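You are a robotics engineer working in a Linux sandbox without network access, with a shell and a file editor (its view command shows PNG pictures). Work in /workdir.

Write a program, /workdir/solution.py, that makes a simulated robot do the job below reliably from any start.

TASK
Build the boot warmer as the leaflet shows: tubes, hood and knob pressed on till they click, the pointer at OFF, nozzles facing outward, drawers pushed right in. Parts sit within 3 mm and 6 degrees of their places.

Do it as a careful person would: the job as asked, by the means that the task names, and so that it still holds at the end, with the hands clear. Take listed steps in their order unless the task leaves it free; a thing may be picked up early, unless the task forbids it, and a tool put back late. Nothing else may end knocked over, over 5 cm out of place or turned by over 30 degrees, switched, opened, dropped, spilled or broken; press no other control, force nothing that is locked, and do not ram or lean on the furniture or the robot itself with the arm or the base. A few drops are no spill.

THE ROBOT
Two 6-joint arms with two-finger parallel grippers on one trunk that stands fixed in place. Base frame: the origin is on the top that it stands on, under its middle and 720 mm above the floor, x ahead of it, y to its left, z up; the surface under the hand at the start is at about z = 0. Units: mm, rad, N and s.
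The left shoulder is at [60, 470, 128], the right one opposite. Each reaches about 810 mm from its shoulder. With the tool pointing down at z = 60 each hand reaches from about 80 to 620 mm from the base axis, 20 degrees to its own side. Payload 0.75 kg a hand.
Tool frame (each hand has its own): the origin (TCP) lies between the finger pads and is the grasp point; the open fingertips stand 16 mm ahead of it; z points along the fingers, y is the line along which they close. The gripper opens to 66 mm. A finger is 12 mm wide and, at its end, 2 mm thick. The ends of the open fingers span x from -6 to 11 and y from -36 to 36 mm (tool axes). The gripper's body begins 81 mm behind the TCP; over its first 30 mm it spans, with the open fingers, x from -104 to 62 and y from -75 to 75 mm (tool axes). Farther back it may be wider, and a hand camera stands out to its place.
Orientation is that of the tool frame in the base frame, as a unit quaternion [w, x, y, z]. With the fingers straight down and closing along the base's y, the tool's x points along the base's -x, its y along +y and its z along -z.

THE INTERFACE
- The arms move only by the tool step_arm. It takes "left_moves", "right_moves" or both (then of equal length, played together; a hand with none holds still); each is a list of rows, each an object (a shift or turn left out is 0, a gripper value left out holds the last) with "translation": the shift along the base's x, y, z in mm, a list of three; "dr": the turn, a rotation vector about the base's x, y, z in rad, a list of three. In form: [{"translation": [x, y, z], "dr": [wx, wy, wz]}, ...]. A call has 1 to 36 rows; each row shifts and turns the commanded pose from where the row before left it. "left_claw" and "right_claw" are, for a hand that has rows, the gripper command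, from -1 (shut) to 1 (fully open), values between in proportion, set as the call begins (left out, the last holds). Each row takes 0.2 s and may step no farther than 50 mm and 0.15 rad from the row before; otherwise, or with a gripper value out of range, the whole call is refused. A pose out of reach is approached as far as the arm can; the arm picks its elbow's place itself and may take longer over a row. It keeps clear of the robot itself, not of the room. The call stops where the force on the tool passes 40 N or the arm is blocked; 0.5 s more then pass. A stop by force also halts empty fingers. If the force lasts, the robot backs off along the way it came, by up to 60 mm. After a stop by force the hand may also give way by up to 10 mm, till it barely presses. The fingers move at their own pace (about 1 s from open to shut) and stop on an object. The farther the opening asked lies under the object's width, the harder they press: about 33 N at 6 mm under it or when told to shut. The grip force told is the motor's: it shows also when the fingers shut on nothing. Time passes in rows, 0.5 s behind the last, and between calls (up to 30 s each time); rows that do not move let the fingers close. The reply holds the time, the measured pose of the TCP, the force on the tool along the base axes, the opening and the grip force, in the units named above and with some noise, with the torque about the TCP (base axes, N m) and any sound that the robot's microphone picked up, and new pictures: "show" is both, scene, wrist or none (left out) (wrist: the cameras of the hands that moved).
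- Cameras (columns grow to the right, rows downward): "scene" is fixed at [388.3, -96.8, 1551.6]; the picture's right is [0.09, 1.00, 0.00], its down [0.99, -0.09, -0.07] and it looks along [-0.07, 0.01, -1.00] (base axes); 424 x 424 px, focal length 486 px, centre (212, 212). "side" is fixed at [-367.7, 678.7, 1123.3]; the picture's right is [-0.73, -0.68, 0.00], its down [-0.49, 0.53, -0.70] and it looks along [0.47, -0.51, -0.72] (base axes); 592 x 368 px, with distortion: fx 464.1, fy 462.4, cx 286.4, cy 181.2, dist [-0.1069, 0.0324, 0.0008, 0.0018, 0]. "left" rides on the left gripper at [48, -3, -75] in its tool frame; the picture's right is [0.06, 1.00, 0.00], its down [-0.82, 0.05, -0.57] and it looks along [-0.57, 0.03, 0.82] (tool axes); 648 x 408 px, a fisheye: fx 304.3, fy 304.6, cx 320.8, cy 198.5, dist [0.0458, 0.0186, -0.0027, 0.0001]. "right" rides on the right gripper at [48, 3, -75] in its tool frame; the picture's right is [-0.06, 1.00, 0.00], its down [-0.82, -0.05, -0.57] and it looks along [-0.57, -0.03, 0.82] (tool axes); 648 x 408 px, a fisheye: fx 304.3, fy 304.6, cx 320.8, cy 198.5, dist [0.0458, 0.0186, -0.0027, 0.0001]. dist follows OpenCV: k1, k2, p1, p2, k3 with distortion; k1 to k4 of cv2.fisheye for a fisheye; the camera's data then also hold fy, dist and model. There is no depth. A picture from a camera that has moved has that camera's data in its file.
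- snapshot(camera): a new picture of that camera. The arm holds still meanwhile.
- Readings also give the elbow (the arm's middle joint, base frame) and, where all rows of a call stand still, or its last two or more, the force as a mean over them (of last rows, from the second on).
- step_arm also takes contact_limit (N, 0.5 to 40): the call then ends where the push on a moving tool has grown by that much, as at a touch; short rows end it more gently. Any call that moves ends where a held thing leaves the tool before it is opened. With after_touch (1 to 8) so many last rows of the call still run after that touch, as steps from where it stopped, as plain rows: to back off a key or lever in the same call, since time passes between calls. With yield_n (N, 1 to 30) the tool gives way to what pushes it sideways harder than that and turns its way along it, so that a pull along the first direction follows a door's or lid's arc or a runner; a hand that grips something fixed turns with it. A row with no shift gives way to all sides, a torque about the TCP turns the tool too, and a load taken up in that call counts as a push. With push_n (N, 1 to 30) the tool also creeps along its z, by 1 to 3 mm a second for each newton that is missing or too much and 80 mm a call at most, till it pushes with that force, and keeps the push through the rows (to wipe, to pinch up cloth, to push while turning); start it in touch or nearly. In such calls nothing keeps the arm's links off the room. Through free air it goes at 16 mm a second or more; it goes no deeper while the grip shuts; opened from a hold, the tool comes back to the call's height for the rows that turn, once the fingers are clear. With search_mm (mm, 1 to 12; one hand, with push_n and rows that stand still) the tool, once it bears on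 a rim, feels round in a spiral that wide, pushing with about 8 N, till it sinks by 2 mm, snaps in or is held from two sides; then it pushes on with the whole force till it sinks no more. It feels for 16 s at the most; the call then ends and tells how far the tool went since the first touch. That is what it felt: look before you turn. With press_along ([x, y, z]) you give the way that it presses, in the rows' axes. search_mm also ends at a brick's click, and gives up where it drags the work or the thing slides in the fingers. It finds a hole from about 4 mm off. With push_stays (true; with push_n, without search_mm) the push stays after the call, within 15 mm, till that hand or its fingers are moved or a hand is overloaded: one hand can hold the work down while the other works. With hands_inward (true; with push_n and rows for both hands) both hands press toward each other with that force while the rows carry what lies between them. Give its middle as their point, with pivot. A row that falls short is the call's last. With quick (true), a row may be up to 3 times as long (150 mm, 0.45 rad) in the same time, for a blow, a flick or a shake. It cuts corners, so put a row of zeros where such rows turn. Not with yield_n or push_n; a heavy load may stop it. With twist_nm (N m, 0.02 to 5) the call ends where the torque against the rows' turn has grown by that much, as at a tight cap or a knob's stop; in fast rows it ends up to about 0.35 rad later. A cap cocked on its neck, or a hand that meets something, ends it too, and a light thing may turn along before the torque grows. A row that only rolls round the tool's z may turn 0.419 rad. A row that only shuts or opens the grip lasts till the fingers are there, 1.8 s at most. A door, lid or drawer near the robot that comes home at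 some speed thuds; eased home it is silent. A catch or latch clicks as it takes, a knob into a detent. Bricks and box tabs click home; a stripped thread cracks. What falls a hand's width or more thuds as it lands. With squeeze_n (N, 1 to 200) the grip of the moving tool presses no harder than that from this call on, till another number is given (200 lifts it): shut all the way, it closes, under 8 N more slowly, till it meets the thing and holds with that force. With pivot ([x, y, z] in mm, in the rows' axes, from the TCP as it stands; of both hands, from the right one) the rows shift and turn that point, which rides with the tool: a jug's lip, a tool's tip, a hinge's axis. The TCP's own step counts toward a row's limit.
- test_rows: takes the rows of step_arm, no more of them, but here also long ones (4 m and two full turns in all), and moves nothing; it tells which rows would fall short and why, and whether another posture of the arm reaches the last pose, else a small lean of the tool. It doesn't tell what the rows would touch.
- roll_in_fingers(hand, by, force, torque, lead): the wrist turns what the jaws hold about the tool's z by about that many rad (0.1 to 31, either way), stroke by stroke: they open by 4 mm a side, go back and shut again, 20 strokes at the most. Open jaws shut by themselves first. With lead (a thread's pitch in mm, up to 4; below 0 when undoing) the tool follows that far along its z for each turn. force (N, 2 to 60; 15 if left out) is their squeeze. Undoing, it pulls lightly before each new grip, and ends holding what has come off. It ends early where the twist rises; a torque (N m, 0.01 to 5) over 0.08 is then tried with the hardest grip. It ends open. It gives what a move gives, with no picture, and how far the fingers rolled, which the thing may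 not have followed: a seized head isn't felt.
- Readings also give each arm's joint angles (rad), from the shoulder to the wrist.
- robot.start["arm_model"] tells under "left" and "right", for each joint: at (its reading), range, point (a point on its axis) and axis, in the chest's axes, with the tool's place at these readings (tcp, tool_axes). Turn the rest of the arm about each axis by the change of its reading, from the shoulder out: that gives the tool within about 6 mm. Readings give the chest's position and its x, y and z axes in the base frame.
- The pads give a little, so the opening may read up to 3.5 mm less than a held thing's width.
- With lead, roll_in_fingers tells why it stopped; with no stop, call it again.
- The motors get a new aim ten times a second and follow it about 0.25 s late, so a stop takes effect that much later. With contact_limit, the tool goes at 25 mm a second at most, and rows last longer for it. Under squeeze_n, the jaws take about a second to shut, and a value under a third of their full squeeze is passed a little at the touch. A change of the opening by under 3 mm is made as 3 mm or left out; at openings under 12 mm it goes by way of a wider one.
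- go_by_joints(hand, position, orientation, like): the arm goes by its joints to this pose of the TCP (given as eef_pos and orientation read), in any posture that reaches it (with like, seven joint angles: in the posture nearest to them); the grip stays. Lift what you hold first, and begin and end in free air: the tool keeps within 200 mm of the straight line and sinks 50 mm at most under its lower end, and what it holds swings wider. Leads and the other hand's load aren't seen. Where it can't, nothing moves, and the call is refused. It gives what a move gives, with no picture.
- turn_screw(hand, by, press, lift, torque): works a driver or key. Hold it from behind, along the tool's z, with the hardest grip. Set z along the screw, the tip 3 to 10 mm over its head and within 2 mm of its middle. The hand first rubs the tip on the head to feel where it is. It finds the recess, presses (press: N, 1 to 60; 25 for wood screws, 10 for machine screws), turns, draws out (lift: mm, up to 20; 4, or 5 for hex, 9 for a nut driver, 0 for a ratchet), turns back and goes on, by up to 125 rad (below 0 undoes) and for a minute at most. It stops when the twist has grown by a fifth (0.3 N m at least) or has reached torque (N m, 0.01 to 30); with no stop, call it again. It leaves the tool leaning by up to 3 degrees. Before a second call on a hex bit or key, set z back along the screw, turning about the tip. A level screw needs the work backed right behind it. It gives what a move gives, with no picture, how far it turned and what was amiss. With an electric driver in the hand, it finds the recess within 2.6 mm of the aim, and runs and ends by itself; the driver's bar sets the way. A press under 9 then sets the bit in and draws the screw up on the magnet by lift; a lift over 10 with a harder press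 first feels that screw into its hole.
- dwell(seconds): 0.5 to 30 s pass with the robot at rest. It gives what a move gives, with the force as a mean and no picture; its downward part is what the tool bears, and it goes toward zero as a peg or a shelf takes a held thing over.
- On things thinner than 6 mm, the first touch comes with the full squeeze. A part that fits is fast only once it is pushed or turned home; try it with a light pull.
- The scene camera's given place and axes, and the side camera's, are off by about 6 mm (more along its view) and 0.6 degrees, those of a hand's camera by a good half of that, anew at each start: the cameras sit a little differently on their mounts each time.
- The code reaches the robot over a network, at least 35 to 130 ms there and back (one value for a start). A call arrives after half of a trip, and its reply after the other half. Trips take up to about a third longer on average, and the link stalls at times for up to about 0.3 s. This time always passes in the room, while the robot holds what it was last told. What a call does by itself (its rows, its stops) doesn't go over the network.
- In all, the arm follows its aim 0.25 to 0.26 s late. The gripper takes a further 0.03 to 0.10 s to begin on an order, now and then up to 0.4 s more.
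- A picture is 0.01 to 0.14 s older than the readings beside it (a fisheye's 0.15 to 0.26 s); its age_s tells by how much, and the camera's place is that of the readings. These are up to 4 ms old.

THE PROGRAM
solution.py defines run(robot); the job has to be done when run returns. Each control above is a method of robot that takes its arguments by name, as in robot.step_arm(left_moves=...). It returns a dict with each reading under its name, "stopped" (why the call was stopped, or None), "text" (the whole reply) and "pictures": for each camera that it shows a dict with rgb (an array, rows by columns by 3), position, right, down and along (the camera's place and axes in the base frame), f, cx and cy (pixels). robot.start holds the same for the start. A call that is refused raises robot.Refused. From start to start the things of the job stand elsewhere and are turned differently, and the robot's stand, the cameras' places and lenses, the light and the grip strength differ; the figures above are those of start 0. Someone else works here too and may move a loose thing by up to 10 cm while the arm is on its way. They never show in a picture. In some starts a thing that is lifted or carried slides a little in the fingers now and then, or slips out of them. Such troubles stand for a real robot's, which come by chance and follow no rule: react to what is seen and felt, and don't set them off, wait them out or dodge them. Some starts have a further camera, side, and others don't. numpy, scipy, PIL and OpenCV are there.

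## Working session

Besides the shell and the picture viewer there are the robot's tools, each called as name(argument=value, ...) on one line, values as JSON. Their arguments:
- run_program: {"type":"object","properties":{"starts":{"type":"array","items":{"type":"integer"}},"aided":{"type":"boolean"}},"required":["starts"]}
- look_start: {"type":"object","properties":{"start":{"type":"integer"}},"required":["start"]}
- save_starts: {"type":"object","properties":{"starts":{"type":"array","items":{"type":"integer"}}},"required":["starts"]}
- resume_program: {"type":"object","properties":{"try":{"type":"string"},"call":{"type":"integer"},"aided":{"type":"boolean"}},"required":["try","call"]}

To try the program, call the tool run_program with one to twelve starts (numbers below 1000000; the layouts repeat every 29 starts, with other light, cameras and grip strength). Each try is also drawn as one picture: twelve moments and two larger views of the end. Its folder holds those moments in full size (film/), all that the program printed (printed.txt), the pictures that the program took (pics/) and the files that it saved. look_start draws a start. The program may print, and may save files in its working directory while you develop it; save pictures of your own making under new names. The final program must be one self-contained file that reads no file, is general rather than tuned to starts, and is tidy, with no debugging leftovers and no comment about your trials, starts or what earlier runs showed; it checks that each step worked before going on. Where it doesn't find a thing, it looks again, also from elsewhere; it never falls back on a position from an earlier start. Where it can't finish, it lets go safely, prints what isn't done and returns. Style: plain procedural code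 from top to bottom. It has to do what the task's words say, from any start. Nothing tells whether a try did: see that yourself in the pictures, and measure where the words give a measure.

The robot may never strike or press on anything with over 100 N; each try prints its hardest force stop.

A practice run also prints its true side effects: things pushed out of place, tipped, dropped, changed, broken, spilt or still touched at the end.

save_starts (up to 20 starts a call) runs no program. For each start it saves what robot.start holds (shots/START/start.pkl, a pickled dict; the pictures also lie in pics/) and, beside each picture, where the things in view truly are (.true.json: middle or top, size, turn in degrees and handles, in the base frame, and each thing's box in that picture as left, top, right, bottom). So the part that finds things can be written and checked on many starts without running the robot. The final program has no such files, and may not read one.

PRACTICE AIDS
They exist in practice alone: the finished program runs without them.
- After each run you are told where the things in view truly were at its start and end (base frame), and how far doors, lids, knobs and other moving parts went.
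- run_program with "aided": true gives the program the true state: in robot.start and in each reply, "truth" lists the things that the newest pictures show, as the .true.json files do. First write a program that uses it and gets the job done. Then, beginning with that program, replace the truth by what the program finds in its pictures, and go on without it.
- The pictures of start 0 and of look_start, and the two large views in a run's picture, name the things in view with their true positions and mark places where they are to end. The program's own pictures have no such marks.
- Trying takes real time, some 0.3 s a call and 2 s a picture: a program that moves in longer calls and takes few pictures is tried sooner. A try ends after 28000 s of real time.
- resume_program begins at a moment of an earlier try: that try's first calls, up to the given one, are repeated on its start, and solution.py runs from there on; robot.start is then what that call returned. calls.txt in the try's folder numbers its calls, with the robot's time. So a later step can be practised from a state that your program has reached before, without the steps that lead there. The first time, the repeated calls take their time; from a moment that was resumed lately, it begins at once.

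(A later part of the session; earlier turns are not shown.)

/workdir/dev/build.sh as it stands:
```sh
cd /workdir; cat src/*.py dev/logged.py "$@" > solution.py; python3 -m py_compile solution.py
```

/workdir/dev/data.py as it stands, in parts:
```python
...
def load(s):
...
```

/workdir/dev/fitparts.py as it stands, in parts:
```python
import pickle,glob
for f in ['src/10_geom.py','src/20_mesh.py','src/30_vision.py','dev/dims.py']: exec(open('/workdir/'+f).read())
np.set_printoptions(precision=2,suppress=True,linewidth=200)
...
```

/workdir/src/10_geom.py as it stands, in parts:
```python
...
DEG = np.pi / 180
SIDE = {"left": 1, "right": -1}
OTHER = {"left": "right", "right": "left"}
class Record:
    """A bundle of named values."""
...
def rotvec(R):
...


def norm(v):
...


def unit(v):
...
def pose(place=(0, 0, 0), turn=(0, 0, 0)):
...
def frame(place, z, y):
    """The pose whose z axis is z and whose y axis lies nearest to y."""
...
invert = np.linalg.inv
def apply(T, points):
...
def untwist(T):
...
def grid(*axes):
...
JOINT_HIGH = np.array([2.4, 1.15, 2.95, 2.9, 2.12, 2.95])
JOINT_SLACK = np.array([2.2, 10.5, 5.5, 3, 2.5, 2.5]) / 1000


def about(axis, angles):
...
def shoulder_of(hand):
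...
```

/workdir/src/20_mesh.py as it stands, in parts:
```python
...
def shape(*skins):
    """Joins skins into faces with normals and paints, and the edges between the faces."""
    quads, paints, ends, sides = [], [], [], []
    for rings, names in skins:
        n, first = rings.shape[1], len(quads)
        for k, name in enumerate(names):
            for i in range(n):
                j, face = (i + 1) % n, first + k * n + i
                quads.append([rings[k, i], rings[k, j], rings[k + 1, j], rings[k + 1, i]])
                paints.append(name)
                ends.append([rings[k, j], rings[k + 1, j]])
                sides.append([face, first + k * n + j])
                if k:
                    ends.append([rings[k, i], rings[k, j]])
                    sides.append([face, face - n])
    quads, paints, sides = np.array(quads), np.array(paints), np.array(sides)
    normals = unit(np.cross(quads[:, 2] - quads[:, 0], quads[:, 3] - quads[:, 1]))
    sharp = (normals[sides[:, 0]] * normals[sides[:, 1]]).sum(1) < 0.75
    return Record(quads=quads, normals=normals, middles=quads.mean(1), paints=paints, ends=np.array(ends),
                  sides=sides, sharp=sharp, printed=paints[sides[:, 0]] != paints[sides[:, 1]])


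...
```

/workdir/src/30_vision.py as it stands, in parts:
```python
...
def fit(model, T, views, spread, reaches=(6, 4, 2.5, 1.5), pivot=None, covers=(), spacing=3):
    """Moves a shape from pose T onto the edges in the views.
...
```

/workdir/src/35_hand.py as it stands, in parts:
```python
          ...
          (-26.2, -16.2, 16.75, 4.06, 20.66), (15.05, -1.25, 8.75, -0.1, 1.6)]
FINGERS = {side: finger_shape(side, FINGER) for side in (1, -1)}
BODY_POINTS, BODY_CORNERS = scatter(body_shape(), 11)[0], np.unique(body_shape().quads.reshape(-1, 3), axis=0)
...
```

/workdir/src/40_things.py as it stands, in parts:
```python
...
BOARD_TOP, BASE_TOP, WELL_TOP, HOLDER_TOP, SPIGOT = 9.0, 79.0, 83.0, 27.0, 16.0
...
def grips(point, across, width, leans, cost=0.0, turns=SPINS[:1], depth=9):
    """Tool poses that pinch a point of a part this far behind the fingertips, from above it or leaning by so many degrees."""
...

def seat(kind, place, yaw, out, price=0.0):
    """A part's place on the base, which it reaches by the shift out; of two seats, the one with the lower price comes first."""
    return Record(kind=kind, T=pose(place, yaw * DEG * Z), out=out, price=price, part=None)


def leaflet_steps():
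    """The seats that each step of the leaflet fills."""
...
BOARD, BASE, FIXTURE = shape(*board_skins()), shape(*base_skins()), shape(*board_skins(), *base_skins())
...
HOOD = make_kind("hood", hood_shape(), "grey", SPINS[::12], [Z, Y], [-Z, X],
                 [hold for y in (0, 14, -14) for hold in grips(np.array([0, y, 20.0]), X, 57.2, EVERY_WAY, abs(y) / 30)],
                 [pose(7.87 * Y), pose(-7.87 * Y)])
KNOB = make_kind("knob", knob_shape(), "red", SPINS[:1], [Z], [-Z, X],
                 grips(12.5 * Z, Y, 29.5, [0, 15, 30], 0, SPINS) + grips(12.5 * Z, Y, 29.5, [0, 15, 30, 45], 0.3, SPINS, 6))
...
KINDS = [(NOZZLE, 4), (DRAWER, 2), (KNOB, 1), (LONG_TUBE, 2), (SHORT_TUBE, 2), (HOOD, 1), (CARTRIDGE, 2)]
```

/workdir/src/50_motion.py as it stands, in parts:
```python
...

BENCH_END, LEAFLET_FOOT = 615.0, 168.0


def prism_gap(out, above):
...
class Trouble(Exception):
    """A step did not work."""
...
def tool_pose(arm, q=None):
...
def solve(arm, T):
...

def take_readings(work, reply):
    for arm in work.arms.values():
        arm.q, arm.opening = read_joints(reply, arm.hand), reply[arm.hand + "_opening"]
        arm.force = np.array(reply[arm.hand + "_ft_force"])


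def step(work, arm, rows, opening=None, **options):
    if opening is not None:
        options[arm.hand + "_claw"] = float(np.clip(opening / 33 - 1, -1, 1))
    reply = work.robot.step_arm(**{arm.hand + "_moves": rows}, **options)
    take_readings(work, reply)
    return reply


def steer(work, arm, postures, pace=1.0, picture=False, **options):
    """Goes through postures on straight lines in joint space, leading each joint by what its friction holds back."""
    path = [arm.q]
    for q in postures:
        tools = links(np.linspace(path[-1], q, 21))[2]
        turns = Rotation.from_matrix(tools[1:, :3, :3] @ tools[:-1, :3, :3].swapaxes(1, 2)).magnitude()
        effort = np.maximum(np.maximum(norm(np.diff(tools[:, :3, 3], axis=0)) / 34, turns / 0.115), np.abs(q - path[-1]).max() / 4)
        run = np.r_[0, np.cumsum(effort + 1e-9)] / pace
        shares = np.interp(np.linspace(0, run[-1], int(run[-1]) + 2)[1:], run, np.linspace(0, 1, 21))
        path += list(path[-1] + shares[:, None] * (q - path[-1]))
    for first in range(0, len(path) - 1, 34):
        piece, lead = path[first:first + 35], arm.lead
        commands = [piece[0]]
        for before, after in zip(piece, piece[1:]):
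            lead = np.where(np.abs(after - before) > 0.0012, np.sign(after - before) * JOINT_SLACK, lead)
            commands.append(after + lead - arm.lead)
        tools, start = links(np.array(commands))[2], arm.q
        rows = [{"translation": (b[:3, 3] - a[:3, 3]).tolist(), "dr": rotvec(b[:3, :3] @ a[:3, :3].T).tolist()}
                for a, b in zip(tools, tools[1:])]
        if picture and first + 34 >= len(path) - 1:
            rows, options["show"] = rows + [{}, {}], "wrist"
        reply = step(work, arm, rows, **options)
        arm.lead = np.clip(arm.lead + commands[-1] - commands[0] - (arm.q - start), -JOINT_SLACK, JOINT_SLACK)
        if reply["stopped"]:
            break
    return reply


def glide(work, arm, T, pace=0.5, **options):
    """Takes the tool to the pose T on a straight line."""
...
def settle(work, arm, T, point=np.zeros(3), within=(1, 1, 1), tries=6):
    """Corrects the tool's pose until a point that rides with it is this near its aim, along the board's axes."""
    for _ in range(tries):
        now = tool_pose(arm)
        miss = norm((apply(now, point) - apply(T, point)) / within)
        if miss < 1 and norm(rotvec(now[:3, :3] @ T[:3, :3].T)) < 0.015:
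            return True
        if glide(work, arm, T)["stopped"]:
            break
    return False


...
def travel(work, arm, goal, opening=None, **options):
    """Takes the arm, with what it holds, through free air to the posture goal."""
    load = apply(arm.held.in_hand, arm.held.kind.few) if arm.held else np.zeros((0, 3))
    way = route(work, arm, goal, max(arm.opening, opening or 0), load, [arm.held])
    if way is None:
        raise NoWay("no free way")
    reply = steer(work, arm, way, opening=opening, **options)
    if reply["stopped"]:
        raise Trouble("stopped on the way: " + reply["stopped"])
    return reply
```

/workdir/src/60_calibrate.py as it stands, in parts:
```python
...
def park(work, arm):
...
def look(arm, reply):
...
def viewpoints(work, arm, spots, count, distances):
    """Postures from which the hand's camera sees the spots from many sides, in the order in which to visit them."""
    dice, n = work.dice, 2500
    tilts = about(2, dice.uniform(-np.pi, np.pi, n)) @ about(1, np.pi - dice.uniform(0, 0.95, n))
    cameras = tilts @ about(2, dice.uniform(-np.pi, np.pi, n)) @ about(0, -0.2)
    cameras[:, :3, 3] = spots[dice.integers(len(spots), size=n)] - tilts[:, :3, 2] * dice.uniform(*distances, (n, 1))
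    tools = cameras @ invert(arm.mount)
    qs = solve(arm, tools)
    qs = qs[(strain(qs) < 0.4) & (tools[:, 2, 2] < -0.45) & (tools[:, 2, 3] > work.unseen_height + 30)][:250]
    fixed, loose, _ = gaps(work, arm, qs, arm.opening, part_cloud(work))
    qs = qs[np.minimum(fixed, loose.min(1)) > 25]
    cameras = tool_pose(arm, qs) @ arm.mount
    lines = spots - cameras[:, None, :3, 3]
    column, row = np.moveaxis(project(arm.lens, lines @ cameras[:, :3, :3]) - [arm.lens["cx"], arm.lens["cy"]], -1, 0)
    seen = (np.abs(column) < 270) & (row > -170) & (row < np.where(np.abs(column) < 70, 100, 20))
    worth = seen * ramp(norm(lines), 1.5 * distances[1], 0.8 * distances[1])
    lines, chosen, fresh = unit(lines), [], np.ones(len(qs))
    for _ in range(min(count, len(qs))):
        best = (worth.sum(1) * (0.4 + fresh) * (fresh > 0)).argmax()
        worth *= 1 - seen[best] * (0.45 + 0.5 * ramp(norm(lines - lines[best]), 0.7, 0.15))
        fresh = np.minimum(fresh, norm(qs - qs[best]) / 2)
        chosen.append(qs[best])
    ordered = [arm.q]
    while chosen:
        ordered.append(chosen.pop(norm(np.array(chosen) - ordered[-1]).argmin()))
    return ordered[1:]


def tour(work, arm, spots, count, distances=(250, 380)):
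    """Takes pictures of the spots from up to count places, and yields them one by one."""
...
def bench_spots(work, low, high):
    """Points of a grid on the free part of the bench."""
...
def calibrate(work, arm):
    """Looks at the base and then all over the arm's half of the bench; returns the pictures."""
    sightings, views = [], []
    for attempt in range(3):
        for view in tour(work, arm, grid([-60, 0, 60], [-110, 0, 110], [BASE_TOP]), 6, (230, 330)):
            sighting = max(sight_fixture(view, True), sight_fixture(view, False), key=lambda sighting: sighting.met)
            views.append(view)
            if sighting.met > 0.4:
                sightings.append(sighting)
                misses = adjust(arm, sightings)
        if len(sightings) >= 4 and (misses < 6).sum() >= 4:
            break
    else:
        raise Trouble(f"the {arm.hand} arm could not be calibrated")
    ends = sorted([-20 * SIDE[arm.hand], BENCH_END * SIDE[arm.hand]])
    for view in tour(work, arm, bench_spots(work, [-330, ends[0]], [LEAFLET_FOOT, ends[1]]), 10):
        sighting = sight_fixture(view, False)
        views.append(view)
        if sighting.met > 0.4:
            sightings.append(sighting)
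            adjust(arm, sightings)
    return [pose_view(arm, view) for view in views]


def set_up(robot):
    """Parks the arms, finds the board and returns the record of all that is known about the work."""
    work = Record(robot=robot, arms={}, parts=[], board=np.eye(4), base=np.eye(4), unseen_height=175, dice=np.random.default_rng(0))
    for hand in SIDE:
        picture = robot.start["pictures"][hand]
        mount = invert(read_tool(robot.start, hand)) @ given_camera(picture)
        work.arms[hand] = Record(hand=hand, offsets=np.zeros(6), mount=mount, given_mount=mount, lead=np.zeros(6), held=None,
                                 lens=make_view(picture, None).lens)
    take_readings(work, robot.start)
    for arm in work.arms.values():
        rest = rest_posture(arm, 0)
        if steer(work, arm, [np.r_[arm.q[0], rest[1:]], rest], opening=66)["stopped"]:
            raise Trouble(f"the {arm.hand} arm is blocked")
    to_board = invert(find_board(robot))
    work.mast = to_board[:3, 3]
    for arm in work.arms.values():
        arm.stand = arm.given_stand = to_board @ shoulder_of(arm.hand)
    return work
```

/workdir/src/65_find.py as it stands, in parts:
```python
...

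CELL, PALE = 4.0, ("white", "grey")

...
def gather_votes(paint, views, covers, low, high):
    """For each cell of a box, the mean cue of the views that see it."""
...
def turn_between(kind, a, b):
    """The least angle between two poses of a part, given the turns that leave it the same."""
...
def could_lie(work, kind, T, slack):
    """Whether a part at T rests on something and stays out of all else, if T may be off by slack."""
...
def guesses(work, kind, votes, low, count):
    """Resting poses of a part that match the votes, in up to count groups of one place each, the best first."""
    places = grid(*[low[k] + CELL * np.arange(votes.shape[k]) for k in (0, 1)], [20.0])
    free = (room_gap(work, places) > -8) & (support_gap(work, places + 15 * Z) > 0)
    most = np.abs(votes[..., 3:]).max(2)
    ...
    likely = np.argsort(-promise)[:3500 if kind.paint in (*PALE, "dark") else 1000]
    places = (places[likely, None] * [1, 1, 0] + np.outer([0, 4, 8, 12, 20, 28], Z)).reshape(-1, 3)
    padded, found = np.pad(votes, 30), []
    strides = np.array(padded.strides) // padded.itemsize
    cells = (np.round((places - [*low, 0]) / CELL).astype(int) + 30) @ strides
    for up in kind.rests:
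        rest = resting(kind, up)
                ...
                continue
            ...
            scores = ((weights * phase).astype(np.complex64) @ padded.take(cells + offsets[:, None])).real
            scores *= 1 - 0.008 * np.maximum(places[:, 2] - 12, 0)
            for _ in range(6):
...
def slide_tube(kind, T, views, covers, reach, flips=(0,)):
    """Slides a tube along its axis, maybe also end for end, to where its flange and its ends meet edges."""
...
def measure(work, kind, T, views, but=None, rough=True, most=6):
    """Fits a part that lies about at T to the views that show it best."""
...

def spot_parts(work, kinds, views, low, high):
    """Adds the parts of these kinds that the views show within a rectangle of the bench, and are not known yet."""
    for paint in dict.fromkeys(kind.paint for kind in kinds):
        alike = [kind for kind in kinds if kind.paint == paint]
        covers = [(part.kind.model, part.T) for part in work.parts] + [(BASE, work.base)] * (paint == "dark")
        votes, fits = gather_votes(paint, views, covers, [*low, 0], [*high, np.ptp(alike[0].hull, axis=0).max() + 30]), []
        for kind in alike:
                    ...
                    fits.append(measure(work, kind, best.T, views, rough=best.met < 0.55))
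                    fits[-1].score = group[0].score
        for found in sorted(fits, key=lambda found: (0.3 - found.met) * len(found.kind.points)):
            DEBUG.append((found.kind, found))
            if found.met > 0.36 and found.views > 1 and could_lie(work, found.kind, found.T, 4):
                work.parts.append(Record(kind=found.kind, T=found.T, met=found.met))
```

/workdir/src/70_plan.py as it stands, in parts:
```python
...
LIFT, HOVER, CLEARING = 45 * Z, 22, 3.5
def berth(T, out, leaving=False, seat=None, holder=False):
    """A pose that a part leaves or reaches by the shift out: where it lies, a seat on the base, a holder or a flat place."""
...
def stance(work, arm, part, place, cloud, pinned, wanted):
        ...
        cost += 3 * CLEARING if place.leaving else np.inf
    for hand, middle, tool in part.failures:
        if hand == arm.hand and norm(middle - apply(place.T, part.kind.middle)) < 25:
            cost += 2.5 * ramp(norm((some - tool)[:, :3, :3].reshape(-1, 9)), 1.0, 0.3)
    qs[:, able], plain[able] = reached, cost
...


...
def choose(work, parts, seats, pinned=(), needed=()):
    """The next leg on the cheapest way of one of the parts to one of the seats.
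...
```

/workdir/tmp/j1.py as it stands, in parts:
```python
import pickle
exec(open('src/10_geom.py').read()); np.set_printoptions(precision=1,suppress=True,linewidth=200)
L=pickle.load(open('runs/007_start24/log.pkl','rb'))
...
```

```bash
cd /workdir && rm -f tmp/V.pkl tmp/V2.pkl tmp/V3.pkl && cp -r src /workdir/tmp/src_bak1 && sed -n '/== drawer/,$p' runs/009*/out.txt | grep -v '^   #' | cut -c1-200; python3 - <<'E'
import pickle
exec(open('/workdir/dev/lib.py').read())
log=pickle.load(open('/workdir/runs/013_start24/log.pkl','rb'))[1]
print(log[5][2]['text']); print(log[5][2].get('truth'))
E
```

```text
== drawer call 170 cost 0.26 0.2s [42.   0.  19.1] [-2.6  0.  -9.7] 35.3 35.3 [-0.  -2.6 -9.7]
refit 0.67 [-0.9 -4.1 -0.7  1.3  0.   1.1]
settled True 175 [0.4 0.3 0.6]
shut 12.9 32.8 [-0.6 -0.9  0.7]
inhand 0.65 [ 0.3 -2.3  0.5  0.9 -0.6 -1.6] vs plan [-0.1 -2.3  0.2  0.6  0.2 -0.5] open 12.9 mid [-155.  198.   63.] (array([-155.,  198.,   63.]), 73.0, 10)
inhand 0.64 [ 0.   0.2  0.1 -0.  -0.1  0. ] vs plan [-0.  -2.1  0.4  0.5  0.1 -0.5] open 12.9 mid [ -1.2 198.7  28. ] (array([ -1., 198.,  29.]), 91.0, 2)
fixture 0.80 [-0.   0.  -0.1  0.1 -2.9 -0.9]
entry True 3 [0.  0.  0.1] [-0.3 73.8 -0.4] [ 0.2 -0.2 -1.2]
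in 72 [ 0.1 -0.1 -0.1] [-1.1 72.3 -0.2] [-1.9  1.4 -0.9] (array([  2., 181.,  29.]), 90.0, 3) [[349.0, -25.0, 49.0]]
in 68 [ 0.1 -0.2 -0. ] [-0.5 68.6 -0.1] [-2.4  2.5 -0.2] (array([  3., 177.,  29.]), 90.0, 3) [[349.0, -25.0, 49.0]]
in 66 [-0.1 -0.1 -0. ] [-0.2 65.   0.2] [-2.7  2.3 -1.2] (array([  3., 174.,  30.]), 90.0, 3) [[349.0, -25.0, 49.0]]
in 62 [ 0.1  0.3 -0.2] [ 0.4 60.6 -1.4] [-1.9  1.9 -0.3] (array([  4., 170.,  28.]), 90.0, 2) [[349.0, -25.0, 49.0]]
in 54 [ 0.1  0.3 -0.1] [ 0.4 53.9 -1.5] [-2.9  1.3 -0.6] (array([  4., 163.,  28.]), 90.0, 2) [[349.0, -25.0, 49.0]]
in 40 [-0.  -0.1 -0.1] [ 1.2 37.7 -1. ] [-3.2  2.2  1.8] (array([  4., 147.,  28.]), 90.0, 3) [[349.0, -25.0, 49.0]]
in 24 [-0.1 -0.1  0. ] [ 1.2 23.5 -0.5] [-2.6  2.9  2.9] (array([  4., 132.,  29.]), 90.0, 3) [[349.0, -25.0, 49.0]]
in 10 [-0.1 -0.  -0. ] [1.1 9.1 0.2] [-2.9  3.3  2.5] (array([  4., 118.,  30.]), 90.0, 3) [[349.0, -25.0, 49.0]]
in 3 [0.  0.  0.1] [1.3 3.4 0.3] [-3.3  4.8  3.6] (array([  5., 112.,  30.]), 90.0, 3) [[349.0, -25.0, 49.0]]
in 0 [0.1 0.  0.1] [1.6 0.9 0.5] [-5.6  7.1  5.4] (array([  5., 110.,  30.]), 90.0, 3) [[349.0, -25.0, 49.0]]
in -2 [0.4 0.1 0.1] [1.8 0.9 0.3] [-7.9 13.2 10.9] (array([  5., 110.,  30.]), 90.0, 2) [[349.0, -25.0, 49.0]]
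opened [ 0.3 -0.2  0.1] [ 1.5 -3.7 -2.8] [-1.4  3.8  0.1]
[([349.0, -25.0, 49.0], -90.0), ([349.0, -25.0, 14.0], -90.0)] left at 0.56 [  4.  108.7  18. ] mid [  4.1 108.9  30.6] (array([  5., 109.,  29.]), 90.0, 0)
time: 20.3
left_eef_pos: [187.8, 183.1, 236.9]
left_orientation: [0.222, 0.513, 0.829, 0.028]
left_ft_force: [0.2, -2.8, 1.2]
left_mean force: [0.7, -2.76, 1.04]
left_torque: [0.03, 0.03, 0.04]
left_opening: 65.9
left_grasp_force: 0.1
left_joint angles: [1.379, -0.342, 0.0, 1.96, -0.379, 1.271, 0.335]
left_elbow: [51.0, 514.0, 431.1]
right_eef_pos: [391.8, -366.8, 386.7]
right_orientation: [0.171, -0.149, 0.974, 0.026]
right_ft_force: [1.0, -0.1, -1.3]
right_mean force: [-0.21, 0.16, -1.19]
right_torque: [0.06, -0.02, 0.03]
right_opening: 65.9
right_grasp_force: 0.0
right_joint angles: [0.302, -0.147, 0.0, 1.229, 0.0, 1.714, -0.002]
right_elbow: [74.1, -466.0, 434.1]
left joints allow a turn about the tool's z of: [3.316, -2.618]
chest position: [-0.0, 0.0, 128.1]
chest axes: [[1.0, 0.0, 0.0], [0.0, 1.0, 0.0], [0.0, 0.0, 1.0]]
[{'name': 'orange nozzle', 'centre': [442.0, 135.0, 27.0], 'size': [65.0, 33.0, 76.0], 'yaw': -52.0, 'tilt': 104, 'foot_top_z': [-6.0, 59.0]}, {'name': 'orange nozzle', 'centre': [445.0, -187.0, 24.0], 'size': [65.0, 33.0, 76.0], 'yaw': -32.0, 'tilt': 90, 'foot_top_z': [4.0, 43.0]}, {'name': 'orange nozzle', 'centre': [439.0, 270.0, 49.0], 'size': [65.0, 33.0, 76.0], 'yaw': 0.0, 'tilt': 0, 'foot_top_z': [11.0, 87.0]}, {'name': 'orange nozzle', 'centre': [484.0, -354.0, 21.0], 'size': [65.0, 33.0, 76.0], 'yaw': 78.0, 'tilt': 88, 'foot_top_z': [-6.0, 48.0]}, {'name': 'white filter cartridge', 'centre': [376.0, 281.0, 31.0], 'size': [46.0, 20.0, 44.0], 'yaw': -74.0, 'tilt': 0, 'foot_top_z': [9.0, 53.0]}, {'name': 'blue drip drawer', 'centre':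 [187.0, 172.0, 20.0], 'size': [98.0, 66.0, 26.0], 'yaw': 74.0, 'tilt': 10, 'foot_top_z': [-1.0, 41.0]}, {'name': 'white filter cartridge', 'centre': [266.0, -336.0, 31.0], 'size': [46.0, 20.0, 44.0], 'yaw': -22.0, 'tilt': 0, 'foot_top_z': [9.0, 53.0]}, {'name': 'blue drip drawer', 'centre': [245.0, -239.0, 22.0], 'size': [98.0, 66.0, 26.0], 'yaw': -90.0, 'tilt': 0, 'foot_top_z': [9.0, 35.0]}, {'name': 'long air tube', 'centre': [338.0, 415.0, 23.0], 'size': [38.0, 38.0, 156.0], 'yaw': 142.0, 'tilt': 86, 'foot_top_z': [-6.0, 52.0]}, {'name': 'long air tube', 'centre': [417.0, -456.0, 23.0], 'size': [38.0, 38.0, 156.0], 'yaw': -168.0, 'tilt': 95, 'foot_top_z': [-2.0, 49.0]}, {'name': 'short air tube', 'centre': [296.0, 416.0, 22.0], 'size': [38.0, 38.0, 96.0], 'yaw': 136.0, 'tilt': 84, 'foot_top_z': [-10.0, 54.0]}, {'name': 'short air tube', 'centre': [291.0, -477.0, 23.0], 'size': [38.0, 38.0, 96.0], 'yaw': -20.0, 'tilt': 98, 'foot_top_z': [-7.0, 52.0]}, {'name': 'grey filter hood', 'centre': [189.0, 374.0, 21.0], 'size': [58.0, 78.0, 31.0], 'yaw': 174.0, 'tilt': 9, 'foot_top_z': [0.0, 42.0]}, {'name': 'red timer knob', 'centre': [192.0, -393.0, 15.0], 'size': [30.0, 30.0, 18.0], 'yaw': 31.0, 'tilt': 27, 'foot_top_z': [-2.0, 32.0]}, {'name': 'boot warmer base', 'centre': [345.0, -25.0, 49.0], 'size': [260.0, 160.0, 80.0], 'yaw': -90.0, 'tilt': 0, 'foot_top_z': [9.0, 90.0]}, {'name': 'beige work board', 'centre': [345.0, -25.0, 14.0], 'size': [840.0, 290.0, 27.0], 'yaw': -90.0, 'tilt': 0, 'foot_top_z': [0.0, 27.0]}]
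```

```bash
cd /workdir && python3 - <<'E'
import re
def sub(f,a,b,n=1):
    s=open(f).read(); assert s.count(a)>=1,(f,a); open(f,'w').write(s.replace(a,b) if n==0 else s.replace(a,b,n))
# shapes keep their skins
sub('src/20_mesh.py','return Record(quads=quads, normals','return Record(skins=skins, quads=quads, normals')
# motion
sub('src/50_motion.py','''    take_readings(work, reply)
    return reply


def steer(work, arm, postures, pace=1.0, picture=False, **options):
    """Goes through postures on straight lines in joint space, leading each joint by what its friction holds back."""
''','''    take_readings(work, reply)
    work.clicks += any(line.startswith("heard") and "snap" in line for line in reply["text"].splitlines())
    if reply["stopped"]:
        arm.lead = np.zeros(6)
        raise Trouble(reply["stopped"])
    return reply


def steer(work, arm, postures, pace=1.0, picture=False, touching=False, **options):
    """Goes through postures on straight lines in joint space, leading each joint by what its friction holds back.

    arm.lead is how far the command lies ahead of the joints. In free air, any more of it than friction explains is sag.
    """
    most_lead = np.inf if touching else JOINT_SLACK
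''')
sub('src/50_motion.py','piece, lead = path[first:first + 35], arm.lead','piece, lead = path[first:first + 35], np.clip(arm.lead, -JOINT_SLACK, JOINT_SLACK) * (not touching)')
sub('src/50_motion.py','''(arm.q - start), -JOINT_SLACK, JOINT_SLACK)
        if reply["stopped"]:
            break
''','''(arm.q - start), -most_lead, most_lead)
''')
sub('src/50_motion.py','''        if glide(work, arm, T)["stopped"]:
            break
''','''        glide(work, arm, T)
''')
sub('src/50_motion.py','''    reply = steer(work, arm, way, opening=opening, **options)
    if reply["stopped"]:
        raise Trouble("stopped on the way: " + reply["stopped"])
    return reply
''','''    return steer(work, arm, way, opening=opening, **options)


def press(work, arm, force):
    """Leads the joints by as much as makes the tool press with this force; with none, the arm bears on nothing."""
    slopes = (tool_pose(arm, arm.q + 1e-3 * np.eye(6)) - tool_pose(arm))[:, :3] @ [*PINCH, 1]
    steer(work, arm, [arm.q + slopes @ force / JOINT_STIFFNESS], touching=True)
''')
sub('src/10_geom.py','JOINT_SLACK = np.array([2.2, 10.5, 5.5, 3, 2.5, 2.5]) / 1000\n','JOINT_SLACK = np.array([2.2, 10.5, 5.5, 3, 2.5, 2.5]) / 1000\nJOINT_STIFFNESS = np.array([130, 400, 250, 60, 110, 30])\n')
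sub('src/35_hand.py','FINGERS = {','PINCH = np.array([3.0, 0, 6])\nFINGERS = {')
sub('src/60_calibrate.py','''        if steer(work, arm, [np.r_[arm.q[0], rest[1:]], rest], opening=66)["stopped"]:
            raise Trouble(f"the {arm.hand} arm is blocked")
''','''        steer(work, arm, [np.r_[arm.q[0], rest[1:]], rest], opening=66)
''')
sub('src/60_calibrate.py','work.unseen_height + 30)','max(work.unseen_height, 80) + 30)')
sub('src/65_find.py','''                    fits[-1].score = group[0].score
''','')
sub('src/65_find.py','''            DEBUG.append((found.kind, found))
''','''            note("   spot", found.kind.name, "%.2f" % found.met, apply(found.T, found.kind.middle))  #D
''')
sub('src/65_find.py','T=found.T, met=found.met))','T=found.T, met=found.met, seat=None, failures=[]))')
E
grep -n "def set_up" -A 22 src/60_calibrate.py
```

```text
165:def set_up(robot):
166-    """Parks the arms, finds the board and returns the record of all that is known about the work."""
167-    work = Record(robot=robot, arms={}, parts=[], board=np.eye(4), base=np.eye(4), unseen_height=175, dice=np.random.default_rng(0))
168-    for hand in SIDE:
169-        picture = robot.start["pictures"][hand]
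170-        mount = invert(read_tool(robot.start, hand)) @ given_camera(picture)
171-        work.arms[hand] = Record(hand=hand, offsets=np.zeros(6), mount=mount, given_mount=mount, lead=np.zeros(6), held=None,
172-                                 lens=make_view(picture, None).lens)
173-    take_readings(work, robot.start)
174-    for arm in work.arms.values():
175-        rest = rest_posture(arm, 0)
176-        steer(work, arm, [np.r_[arm.q[0], rest[1:]], rest], opening=66)
177-    to_board = invert(find_board(robot))
178-    work.mast = to_board[:3, 3]
179-    for arm in work.arms.values():
180-        arm.stand = arm.given_stand = to_board @ shoulder_of(arm.hand)
181-    return work
```

```bash
cd /workdir && python3 - <<'E'
def sub(f,a,b,n=1):
    s=open(f).read(); assert s.count(a)>=1,(f,a); open(f,'w').write(s.replace(a,b,n))
sub('src/60_calibrate.py','''    work = Record(robot=robot, arms={}, parts=[], board=np.eye(4), base=np.eye(4), unseen_height=175, dice=np.random.default_rng(0))
''','')
sub('src/60_calibrate.py','''def set_up(robot):
    """Parks the arms, finds the board and returns the record of all that is known about the work."""
''','''def set_up(work):
    """Parks the arms and finds where they stand, seen from the board."""
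    robot = work.robot
''')
sub('src/60_calibrate.py','''to_board @ shoulder_of(arm.hand)
    return work
''','''to_board @ shoulder_of(arm.hand)
''')
sub('src/60_calibrate.py','''    ends = sorted([-20 * SIDE[arm.hand], BENCH_END * SIDE[arm.hand]])
    for view in tour(work, arm, bench_spots(work, [-330, ends[0]], [LEAFLET_FOOT, ends[1]]), 10):''','''    for view in tour(work, arm, bench_spots(work, *HALVES[arm.hand]), 10):''')
sub('src/50_motion.py','BENCH_END, LEAFLET_FOOT = 615.0, 168.0\n','BENCH_END, LEAFLET_FOOT = 615.0, 168.0\nHALVES = {"left": np.array([[-340, -50], [230, 630]]), "right": np.array([[-340, -630], [230, 50]])}\n')
sub('src/65_find.py','for k in (0, 1)], [20.0])','for k in (0, 1)], [low[2] + 20.0])')
sub('src/65_find.py','(places[likely, None] * [1, 1, 0] + np.outer([0, 4, 8, 12, 20, 28], Z))','(places[likely, None] + np.outer([-20, -16, -12, -8, 0, 8], Z))')
sub('src/65_find.py','(places - [*low, 0])','(places - low)')
sub('src/65_find.py','np.maximum(places[:, 2] - 12, 0)','np.maximum(places[:, 2] - low[2] - 12, 0)')
sub('src/65_find.py','''def spot_parts(work, kinds, views, low, high):
    """Adds the parts of these kinds that the views show within a rectangle of the bench, and are not known yet."""
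''','''def add_part(work, found):
    """Takes a fitted part into the record, if it is clear enough and has room there."""
    if found.met > 0.36 and found.views > 1 and could_lie(work, found.kind, found.T, 4):
        work.parts.append(Record(kind=found.kind, T=found.T, met=found.met, seat=None))


def spot_parts(work, kinds, views, corners, floor=0):
    """Adds the parts of these kinds that the views show between two corners of the bench, and are not known yet."""
    low, high = np.column_stack([corners, [floor, floor + 30]])
''')
sub('src/65_find.py','gather_votes(paint, views, covers, [*low, 0], [*high, np.ptp(alike[0].hull, axis=0).max() + 30]), []','gather_votes(paint, views, covers, low, high + np.ptp(alike[0].hull, axis=0).max() * Z), []')
s=open('src/65_find.py').read()
i=s.index('            if found.met > 0.36 and found.views > 1 and could_lie(work, found.kind, found.T, 4):\n                work')
s=s[:i]+'''            add_part(work, found)


def lacking(work):
    """Forgets the least clear parts of kinds of which too many were found; returns the kinds of which too few were."""
    for kind, count in KINDS:
        for part in sorted((part for part in work.parts if part.kind is kind), key=lambda part: (not part.seat, -part.met))[count:]:
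            work.parts.remove(part)
    return [kind for kind, count in KINDS if sum(part.kind is kind for part in work.parts) < count]


def review(work, corners, count):
    """Looks anew between two corners of the bench: measures the parts there, forgets those that are gone and seeks the lacking."""
    arm = work.arms["left" if corners[:, 1].sum() > 0 else "right"]
    views, doubtful = list(tour(work, arm, bench_spots(work, *corners), count, (210, 320))), []
    for part in [part for part in work.parts if not part.seat and views]:
        middle = apply(part.T, part.kind.middle)[:2]
        if (middle > corners[0]).all() and (middle < corners[1]).all():
            found = measure(work, part.kind, part.T, views, part)
            note("   again", part.kind.name, "%.2f" % found.met, found.length, apply(found.T, found.kind.middle) - apply(part.T, part.kind.middle))  #D
            part.T, part.met = found.T, found.met
            if found.met < CLEAR_FIT:
                work.parts.remove(part)
                doubtful.append(found)
    if views:
        spot_parts(work, lacking(work), views, corners + [[-40], [40]])
        if (corners[0] < [80, 130]).all() and (corners[1] > [-80, -130]).all():
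            spot_parts(work, [kind for kind in lacking(work) if kind not in TUBES], views, [[-100, -150], [100, 150]], BASE_TOP - BOARD_TOP)
    for found in doubtful:
        add_part(work, found)
    return lacking(work)


def around(place, reach):
    return np.clip(place[:2] + [[-reach], [reach]], HALVES["right"][0], HALVES["left"][1])


def search_bench(work, kinds):
    """Reviews the halves of the bench in turn while parts of these kinds are lacking."""
    for corners in HALVES.values():
        if set(kinds) & set(lacking(work)):
            review(work, corners, 12)


def take_stock(work):
    """Calibrates the arms and finds the parts."""
    for arm in work.arms.values():
        spot_parts(work, [kind for kind, _ in KINDS], calibrate(work, arm), HALVES[arm.hand])
    work.unseen_height = -100
    lacking(work)
    for part in [part for part in work.parts if part.met < CLEAR_FIT]:
        review(work, around(apply(part.T, part.kind.middle), 90), 5)
    search_bench(work, lacking(work))
'''
s=s.replace('CELL, PALE = 4.0, ("white", "grey")','CELL, CLEAR_FIT, PALE = 4.0, 0.53, ("white", "grey")')
open('src/65_find.py','w').write(s)
sub('src/70_plan.py','''    for hand, middle, tool in part.failures:
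        if hand == arm.hand and norm(middle - apply(place.T, part.kind.middle)) < 25:
''','''    for hand, middle, tool in work.failures:
        if hand == arm.hand and norm(middle - apply(place.T, part.kind.middle)) < 25:
''')
sub('src/40_things.py','''def seat(kind, place, yaw, out, price=0.0):
    """A part's place on the base, which it reaches by the shift out; of two seats, the one with the lower price comes first."""
    return Record(kind=kind, T=pose(place, yaw * DEG * Z), out=out, price=price, part=None)
''','''def seat(kind, place, yaw, out, price=0.0):
    """A part's place on the base, which it leaves by the shift out; of two seats, the one with the lower price comes first."""
    return Record(kind=kind, T=pose(place, yaw * DEG * Z), out=out, price=price, clicks=kind in (HOOD, KNOB, *TUBES), part=None)
''')
E
cat > src/80_handle.py <<'E'


# ---------------------------------------------------------------- handling the parts

SLIPS = [pose(PINCH) @ slip @ pose(-PINCH) for slip in
         (pose(), pose(turn=0.2 * Y), pose(turn=-0.2 * Y), pose(6 * Z), pose(6 * X), pose(-6 * X))]
PECKS = sorted(grid(*[1.5 * np.arange(-2, 3)] * 2), key=lambda offset: norm(offset * [1, 1.1]))[:21]


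def is_holding(arm):
    return arm.held is not None and arm.opening > 0.6 * arm.held.width


def sight_held(arm, view):
    """Measures how the held part lies in the fingers."""
    part, fits = arm.held, []
    if not is_holding(arm):
        raise Trouble(f"the {part.kind.name} has slipped out")
    for slip in SLIPS:
        T = view.tool @ slip @ part.in_hand
        if part.kind in TUBES:
            T = slide_tube(part.kind, T, [view], [], 9)
        fits.append(fit(part.kind.model, T, [view], [0.04, 0.1, 0.04, 3, 1.5, 3], (8, 5, 3, 2, 1.5), view.tool @ pose(PINCH)))
    found = max(fits, key=lambda found: found.met + 0.04 * (found is fits[0]))
    note("   held", np.round([found.met for found in fits], 2), six(pose(-PINCH) @ invert(view.tool) @ found.T @ invert(part.in_hand) @ pose(PINCH)), "open", arm.opening, off(part.kind, found.T))  #D
    keep(view, part.kind, found.T)  #D
    if found.met > 0.22:
        part.in_hand = invert(view.tool) @ found.T
    part.T = view.tool @ part.in_hand


def sight_support(work, view, place):
    """Measures the base or the board where a berth lies on it; returns the berth's pose as this view sees it."""
    on_base = place.seat or place.T[2, 3] > BASE_TOP - 10
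    if not (on_base or place.holder):
        return place.T
    built = [part for part in work.parts if part.seat and part.kind in TUBES]
    skins = [(apply(part.seat.T, rings), paints) for part in built for rings, paints in part.kind.model.skins]
    model, before = (shape(*BASE.skins, *skins), work.base) if on_base else (BOARD, work.board)
    covers = [(part.kind.model, part.T) for part in work.parts if part not in built and norm(part.T[:2, 3] - place.T[:2, 3]) < 260]
    found = fit(model, before, [view], [0.006] * 3 + [3] * 3, (12, 8, 5, 3, 2, 1.5), pose(place.T[:3, 3]), covers + [(BASE, work.base)] * (not on_base))
    note("   support %.2f" % found.met, found.length, found.moved * [57, 57, 57, 1, 1, 1])  #D
    keep(view, model, found.T)  #D
    if found.met < 0.3:
        return place.T
    level = pose([*found.T[:2, 3], 0], rotvec(found.T[:3, :3]) * Z)
    local, change = invert(before) @ place.T, level @ invert(before)
    place.T = level @ local
    if on_base:
        work.base = level
        for part in [part for part in work.parts if part.seat]:
            part.T = change @ part.T
    else:
        work.board = level
    return found.T @ local


def take(work, leg):
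    """Grips a part; returns False, with the hand still open, if it lies elsewhere than the plan had it."""
    arm, part, views = leg.arm, leg.part, []
    park(work, work.arms[OTHER[arm.hand]])
    tool = leg.start.tool
    for back in (60, 28):
        if views:
            reply = glide(work, arm, tool @ pose(-back * Z), picture=True)
        else:
            reply = travel(work, arm, solve(arm, tool @ pose(-back * Z)), leg.start.opening, picture=True)
        views.append(look(arm, reply))
        found = measure(work, part.kind, part.T, views, part, rough=False)
        if found.met < 0.5:
            found = max(found, measure(work, part.kind, part.T, views, part), key=lambda found: found.met)
        note("   seen %.2f" % found.met, six(pose(-apply(part.T, part.kind.middle)) @ found.T @ invert(part.T) @ pose(apply(part.T, part.kind.middle))), off(part.kind, found.T))  #D
        keep(views[-1], part.kind, found.T)  #D
        if found.met < 0.3:
            raise Trouble(f"the {part.kind.name} is not where it was")
        part.T = found.T
        tool = part.T @ leg.start.turn @ part.kind.grips[leg.grip]
        change = untwist(invert(leg.start.tool) @ tool)
        if norm(change[3:]) > 7 or norm(change[:3]) > 0.2:
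            return False
    settle(work, arm, tool @ pose(-10 * Z), PINCH, (1.5, 1.5, 2), 3)
    if not settle(work, arm, tool, PINCH, (1.2, 1.2, 1.2), 4) and norm(tool_pose(arm)[:3, 3] - tool[:3, 3]) > 4:
        raise Trouble(f"the fingers do not get round the {part.kind.name}")
    part.in_hand, part.width = invert(tool_pose(arm)) @ part.T, part.kind.widths[leg.grip]
    note("   at", six(invert(tool) @ tool_pose(arm)), arm.force)  #D
    step(work, arm, [{}] * 7, 0)
    note("   shut", arm.opening, part.width, arm.force)  #D
    if abs(arm.opening + 1 - part.width) > 4.5:
        raise Trouble(f"the grip on the {part.kind.name} is wrong")
    arm.held = part
    return True


def lift(work, arm):
    """Raises the held part, at first in short steps that end if it sticks."""
    tool = tool_pose(arm)
    for height in (6, 12, 20):
        glide(work, arm, pose(height * Z) @ tool, 0.2)
        if arm.force[2] < -16:
            raise Trouble(f"the {arm.held.kind.name} is stuck")
    sight_held(arm, look(arm, glide(work, arm, pose(LIFT) @ tool, picture=True)))


def distance_to(arm, T, outward):
    """How far the held part still has to go to the pose T."""
    point = apply(invert(arm.held.in_hand), PINCH)
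    return (apply(tool_pose(arm), PINCH) - apply(T, point)) @ outward


def feed(work, arm, T, outward, firmly):
    """Moves the held part on toward the pose T, and a little beyond, in short steps until it meets this force."""
    aim, free = distance_to(arm, T, outward), min(arm.force @ outward, 2)
    while aim > -9:
        aim -= 3 if outward[2] < 0.5 and (aim < 9 or aim > 60) else 5
        glide(work, arm, pose(aim * outward) @ T @ invert(arm.held.in_hand), 0.2, touching=True)
        lag = distance_to(arm, T, outward) - aim
        note("      feed %.1f lag %.1f" % (aim, lag), (tool_pose(arm) @ arm.held.in_hand - T)[:3, 3], arm.force)  #D
        if lag > 7 or (arm.force @ outward - free > firmly and lag > 1):
            break


def push_home(work, arm, T, place):
    """Pushes the held part into a berth from its mouth; returns whether it has got there."""
    outward, clicks = unit(place.out), work.clicks
    upright, has_to_click = outward[2] > 0.5, place.seat and place.seat.clicks
    feed(work, arm, T, outward, 7 if upright else 6)
    for force in (12, 19, 26, 32, 32) if has_to_click else (12, 16) if upright else (7,):
        left = distance_to(arm, T, outward)
        if work.clicks > clicks if has_to_click else left < 2 or not (place.seat or place.holder):
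            break
        if force > 19 and left > max(0.6 * norm(place.out), 7):
            break
        press(work, arm, -force * outward)
        note("      press", force, (tool_pose(arm) @ arm.held.in_hand - T)[:3, 3], arm.force, six(tool_pose(arm) @ arm.held.in_hand @ invert(T))[:3])  #D
        if left - distance_to(arm, T, outward) > 2 and distance_to(arm, T, outward) > 2:
            feed(work, arm, T, outward, 7)
    press(work, arm, np.zeros(3))
    note("      eased", (tool_pose(arm) @ arm.held.in_hand - T)[:3, 3], arm.force)  #D
    return work.clicks > clicks if has_to_click else distance_to(arm, T, outward) < (4 if place.seat or place.holder else 12)


def put(work, arm, place, turn):
    """Brings the held part to a berth; where it strikes the rim, it tries again a little to one side."""
    part, outward = arm.held, unit(place.out)
    across = frame(np.zeros(3), outward, X)[:3, :2]
    tip = np.mean([point for point in part.kind.hull if (apply(place.T @ turn, point) - apply(place.T @ turn, part.kind.hull)) .dot(outward).max() < 1.5], 0)
    reply = travel(work, arm, solve(arm, pose(place.way) @ place.T @ turn @ invert(part.in_hand)), picture=True)
    for attempt, offset in enumerate([np.zeros(2), *PECKS]):
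        view = look(arm, reply)
        sight_held(arm, view)
        T = pose(across @ offset) @ sight_support(work, view, place) @ turn
        mouth = pose(place.out + 5 * outward) @ T @ invert(part.in_hand)
        if attempt:
            settle(work, arm, mouth, apply(part.in_hand, tip), 0.5 + 1.5 * np.abs(outward))
            note("   mouth", offset, apply(tool_pose(arm) @ part.in_hand, tip) - apply(T, tip), arm.force)  #D
            if push_home(work, arm, T, place):
                part.T = tool_pose(arm) @ part.in_hand
                return
            draw_back(work, arm, T, place)
        reply = glide(work, arm, pose(4 * outward) @ mouth, picture=True)
    raise Trouble(f"the {part.kind.name} does not go in")


def draw_back(work, arm, T, place):
    """Takes the held part out of a berth that it has entered."""
    outward = unit(place.out)
    for aim in np.arange(distance_to(arm, T, outward) + 6, norm(place.out) + 6, 6):
        glide(work, arm, pose(aim * outward) @ T @ invert(arm.held.in_hand), 0.2, touching=True)
        if arm.force @ outward < -16:
            raise Trouble(f"the {arm.held.kind.name} is stuck")


def let_go(work, arm, opening):
    """Opens the fingers and draws them back; returns the pictures taken on the way."""
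    press(work, arm, np.zeros(3))
    arm.held = None
    step(work, arm, [{}] * 5, opening)
    tool = tool_pose(arm)
    glide(work, arm, tool @ pose(-12 * Z), 0.2)
    return [look(arm, glide(work, arm, tool @ pose(-back * Z), picture=True)) for back in (30, 60)]


def misfit(work, part, views, place):
    """Measures a part that was put on a seat; returns how far it is off, in shares of what is allowed."""
    T = sight_support(work, views[-1], place)
    found = measure(work, part.kind, part.T, views, part, rough=False)
    part.T = found.T
    shift = norm(apply(found.T, part.kind.middle) - apply(T, part.kind.middle))
    note("   placed %.2f" % found.met, apply(found.T, part.kind.middle) - apply(T, part.kind.middle), "turn %.1f" % (turn_between(part.kind, found.T, T) / DEG), off(part.kind, found.T))  #D
    keep(views[-1], part.kind, found.T)  #D
    return max(shift / 3, turn_between(part.kind, found.T, T) / (6 * DEG))


def carry(work, leg):
    """Carries out one leg of a plan."""
    arm, part, place = leg.arm, leg.part, leg.end.place
    if not take(work, leg):
        return
    lift(work, arm)
    put(work, arm, place, leg.end.turn)
    views = let_go(work, arm, leg.end.opening)
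    if place.seat:
        part.seat, place.seat.part = place.seat, part
        misfit(work, part, views, place)
    else:
        found = measure(work, part.kind, part.T, views, part)
        note("   left %.2f" % found.met, off(part.kind, found.T))  #D
        part.T = found.T
        if found.met < 0.4:
            review(work, around(part.T[:3, 3], 130), 6)


def recover(work, leg):
    """Gets the hand free after a leg has failed, and looks where the parts now are."""
    arm, part = leg.arm, leg.part
    end = leg.end if arm.held else leg.start
    work.failures.append((arm.hand, apply(end.place.T, part.kind.middle), end.tool))
    lost_at = tool_pose(arm)[:3, 3]
    if is_holding(arm):
        put(work, arm, berth(leg.start.place.T, SPIGOT * Z), leg.start.turn)
        let_go(work, arm, leg.start.opening)
    else:
        arm.held = None
        step(work, arm, [{}] * 5, leg.start.opening)
        glide(work, arm, pose(40 * Z) @ tool_pose(arm) @ pose(-20 * Z))
    for place in (leg.start.place.T[:3, 3], lost_at):
        if part.kind not in review(work, around(place, 150), 7) and norm((lost_at - place)[:2]) < 100:
            break
E
cat > src/90_main.py <<'E'


# ---------------------------------------------------------------- the job

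def fill(work, seats):
    """Does one step of the leaflet."""
    kind = seats[0].kind
    for _ in range(8 + 6 * len(seats)):
        free = [seat for seat in seats if not seat.part]
        parts = [part for part in work.parts if part.kind is kind and not part.seat]
        if not free:
            return
        if not parts:
            search_bench(work, [kind])
            continue
        leg = choose(work, parts, free)
        note("== #%d t=%.0f" % (work.robot.n, work.robot.last["time"]), leg.part.kind.name, leg.arm.hand, "cost %.1f" % leg.cost, "grip", leg.grip, "from", apply(leg.part.T, leg.part.kind.middle), "to", "seat" if leg.end.place.seat else "holder" if leg.end.place.holder else "flat", leg.end.place.T[:3, 3])  #D
        checkpoint(work)  #D
        try:
            carry(work, leg)
        except Trouble as trouble:
            print(f"{leg.part.kind.name}: {trouble}; trying again")
            note("!! TROUBLE", trouble)  #D
            recover(work, leg)
    raise Trouble(f"the {kind.name} could not be fitted")


def run(robot):
    robot = Logged(robot)  #D
    steps = leaflet_steps()
    work = Record(robot=robot, arms={}, parts=[], seats=[seat for seats in steps for seat in seats], failures=[], clicks=0,
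                  board=np.eye(4), base=np.eye(4), unseen_height=175, dice=np.random.default_rng(0))
    robot.work = work  #D
    try:
        if not restore(work):  #D
            set_up(work)
            take_stock(work)
        for seats in steps:
            fill(work, seats)
        for arm in work.arms.values():
            park(work, arm)
    except Trouble as trouble:
        print(trouble)
        note("!! GAVE UP", trouble)  #D
    except Exception:  #D
        note("!! CRASH", traceback.format_exc())  #D
    finish(work)  #D
E
cat > dev/logged.py <<'E'


import pickle,time,traceback,os,glob
np.set_printoptions(precision=1,suppress=True,linewidth=200)
STATE={}
def note(*a):
    open('out.txt','a').write(' '.join(map(str,a))+'\n')
def six(T): return untwist(T)*[57.3,57.3,57.3,1,1,1]
def off(kind,T):
    r=STATE['robot']; ts=r.truth; w=r.work
    B=[t for t in r.truth0 if 'board' in t['name']]
    if not B: return ''
    c=apply(T,kind.middle)+[*B[0]['centre'][:2],0]
    ts=[t for t in ts if kind.name.split()[-1] in t['name'] and kind.name.split()[0] in t['name']]
    if not ts: return 'truth?'
    t=min(ts,key=lambda t:norm(t['centre']-c)); return 'err%s yaw %.0f/%.0f tilt %.0f/%.0f'%(c-t['centre'],np.degrees(np.arctan2(T[1,0],T[0,0])),t['yaw'],np.degrees(np.arccos(np.clip(T[2,2],-1,1))),t['tilt'])
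def keep(view,what,T):
    r=STATE['robot']; name=getattr(what,'name',None) or ('board' if what is BOARD else 'base')
    pickle.dump(dict(n=r.n,name=name,T=T,camera=view.camera,tool=view.tool,opening=view.opening,lens=view.lens,jpg=cv2.imencode('.png',np.clip(view.colour*170,0,255).astype(np.uint8))[1] if False else None,
        pic=r.pics,truth=r.truth,base=r.work.base,parts=[(p.kind.name,p.T) for p in r.work.parts]),open('keep.pkl','ab'))
KN={k.name:k for k,n in KINDS}
def checkpoint(work):
    d=dict(n=work.robot.n,time=work.robot.last['time'],arms={h:dict(vars(a),held=None) for h,a in work.arms.items()},parts=[(p.kind.name,p.T,p.met,work.seats.index(p.seat) if p.seat else None) for p in work.parts],
        rest={k:getattr(work,k) for k in ('board','base','mast','unseen_height','failures')},truth0=work.robot.truth0,q=[work.robot.last[h+'_eef_pos'] for h in SIDE])
    pickle.dump(d,open('check.pkl','ab'))
def loads(f):
    f=open(f,'rb')
    while True:
        try: yield pickle.load(f)
        except EOFError: return
def restore(work):
    st=work.robot.start
    if st['time']<1: return False
    best=None
    for f in sorted(glob.glob('/workdir/runs/*/check.pkl')):
        for d in loads(f):
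            e=abs(d['time']-st['time'])+np.abs(np.array(d['q'])-[st[h+'_eef_pos'] for h in SIDE]).sum()
            if best is None or e<=best[0]: best=e,d,f
    e,d,f=best; note('restored',f,d['n'],e)
    work.arms={h:Record(**a) for h,a in d['arms'].items()}; vars(work).update(d['rest']); work.robot.truth0=d['truth0']; work.robot.n=d['n']
    for n,T,met,k in d['parts']:
        p=Record(kind=KN[n],T=T,met=met,seat=None if k is None else work.seats[k]); work.parts.append(p)
        if p.seat: p.seat.part=p
    take_readings(work,st); return True
def finish(work):
    r=work.robot; note('END #%d t=%.0f cpu=%.0f'%(r.n,r.last['time'],time.process_time()),[s.kind.name for s in work.seats if not s.part])
    pickle.dump(r.log,open('log.pkl','wb'))
class Logged:
    def __init__(s,robot):
        s.robot=robot; s.start=robot.start; s.Refused=robot.Refused; s.log=[]; s.n=0; s.last=robot.start; s.pics=0; s.truth=s.truth0=robot.start.get('truth',[]); STATE['robot']=s
    def __getattr__(s,name):
        def f(**k):
            r=getattr(s.robot,name)(**k); s.n+=1; r2=dict(r)
            if 'time' in r: s.last=r
            if r.get('pictures'): s.pics+=1; s.truth=r.get('truth',[])
            if not s.truth0 or not any('board' in t['name'] for t in s.truth0): s.truth0=s.truth
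            r2['pictures']={c:dict(p,rgb=None) for c,p in r.get('pictures',{}).items()}
            s.log.append((name,k,r2))
            extra=[l for l in r['text'].split('\n') if not l.startswith(('left','right','time','chest','stop','hardest','taken','scene','side','pictures')) and l.strip()]
            if extra or r['stopped']: note('   #%d'%s.n,r['stopped'],str(extra)[:200])
            return r
        return f
E
sh dev/build.sh; ls runs/013_start24/pics | head -12; head -20 runs/013_start24/calls.txt | cut -c1-150
```

```text
000_left.json
000_left.png
000_right.json
000_right.png
000_scene.json
000_scene.png
000_side.json
000_side.png
004_scene.json
004_scene.png
005_left.json
005_left.png
1 4.5 s step_arm
2 7.0 s step_arm
3 7.1 s snapshot
4 12.2 s step_arm
5 15.6 s step_arm
6 20.3 s step_arm
7 25.1 s step_arm
8 29.2 s step_arm
9 33.4 s step_arm
10 37.1 s step_arm
11 41.2 s step_arm
12 47.5 s step_arm
13 50.5 s step_arm
14 54.2 s step_arm
15 59.9 s step_arm
16 63.3 s step_arm
17 68.1 s step_arm
18 70.7 s step_arm
19 74.0 s step_arm
20 78.0 s step_arm
```

```bash
cd /workdir && python3 - <<'E'
def sub(f,a,b,n=1):
    s=open(f).read(); assert s.count(a)>=1,(f,a); open(f,'w').write(s.replace(a,b,n))
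s=open('src/80_handle.py').read()
i=s.index('    tip = np.mean'); j=s.index('\n',i)
s=s[:i]+'''    heights = apply(place.T @ turn, part.kind.hull) @ outward
    tip = part.kind.hull[heights < heights.min() + 1.5].mean(0)'''+s[j:]
open('src/80_handle.py','w').write(s)
E
sh dev/build.sh; python3 -m pyflakes solution.py 2>&1 | head; python3 -c "
import time;t=time.time()
import solution; print(time.time()-t)"
```

```text
python3.13: No module named pyflakes
1.9299166202545166
```

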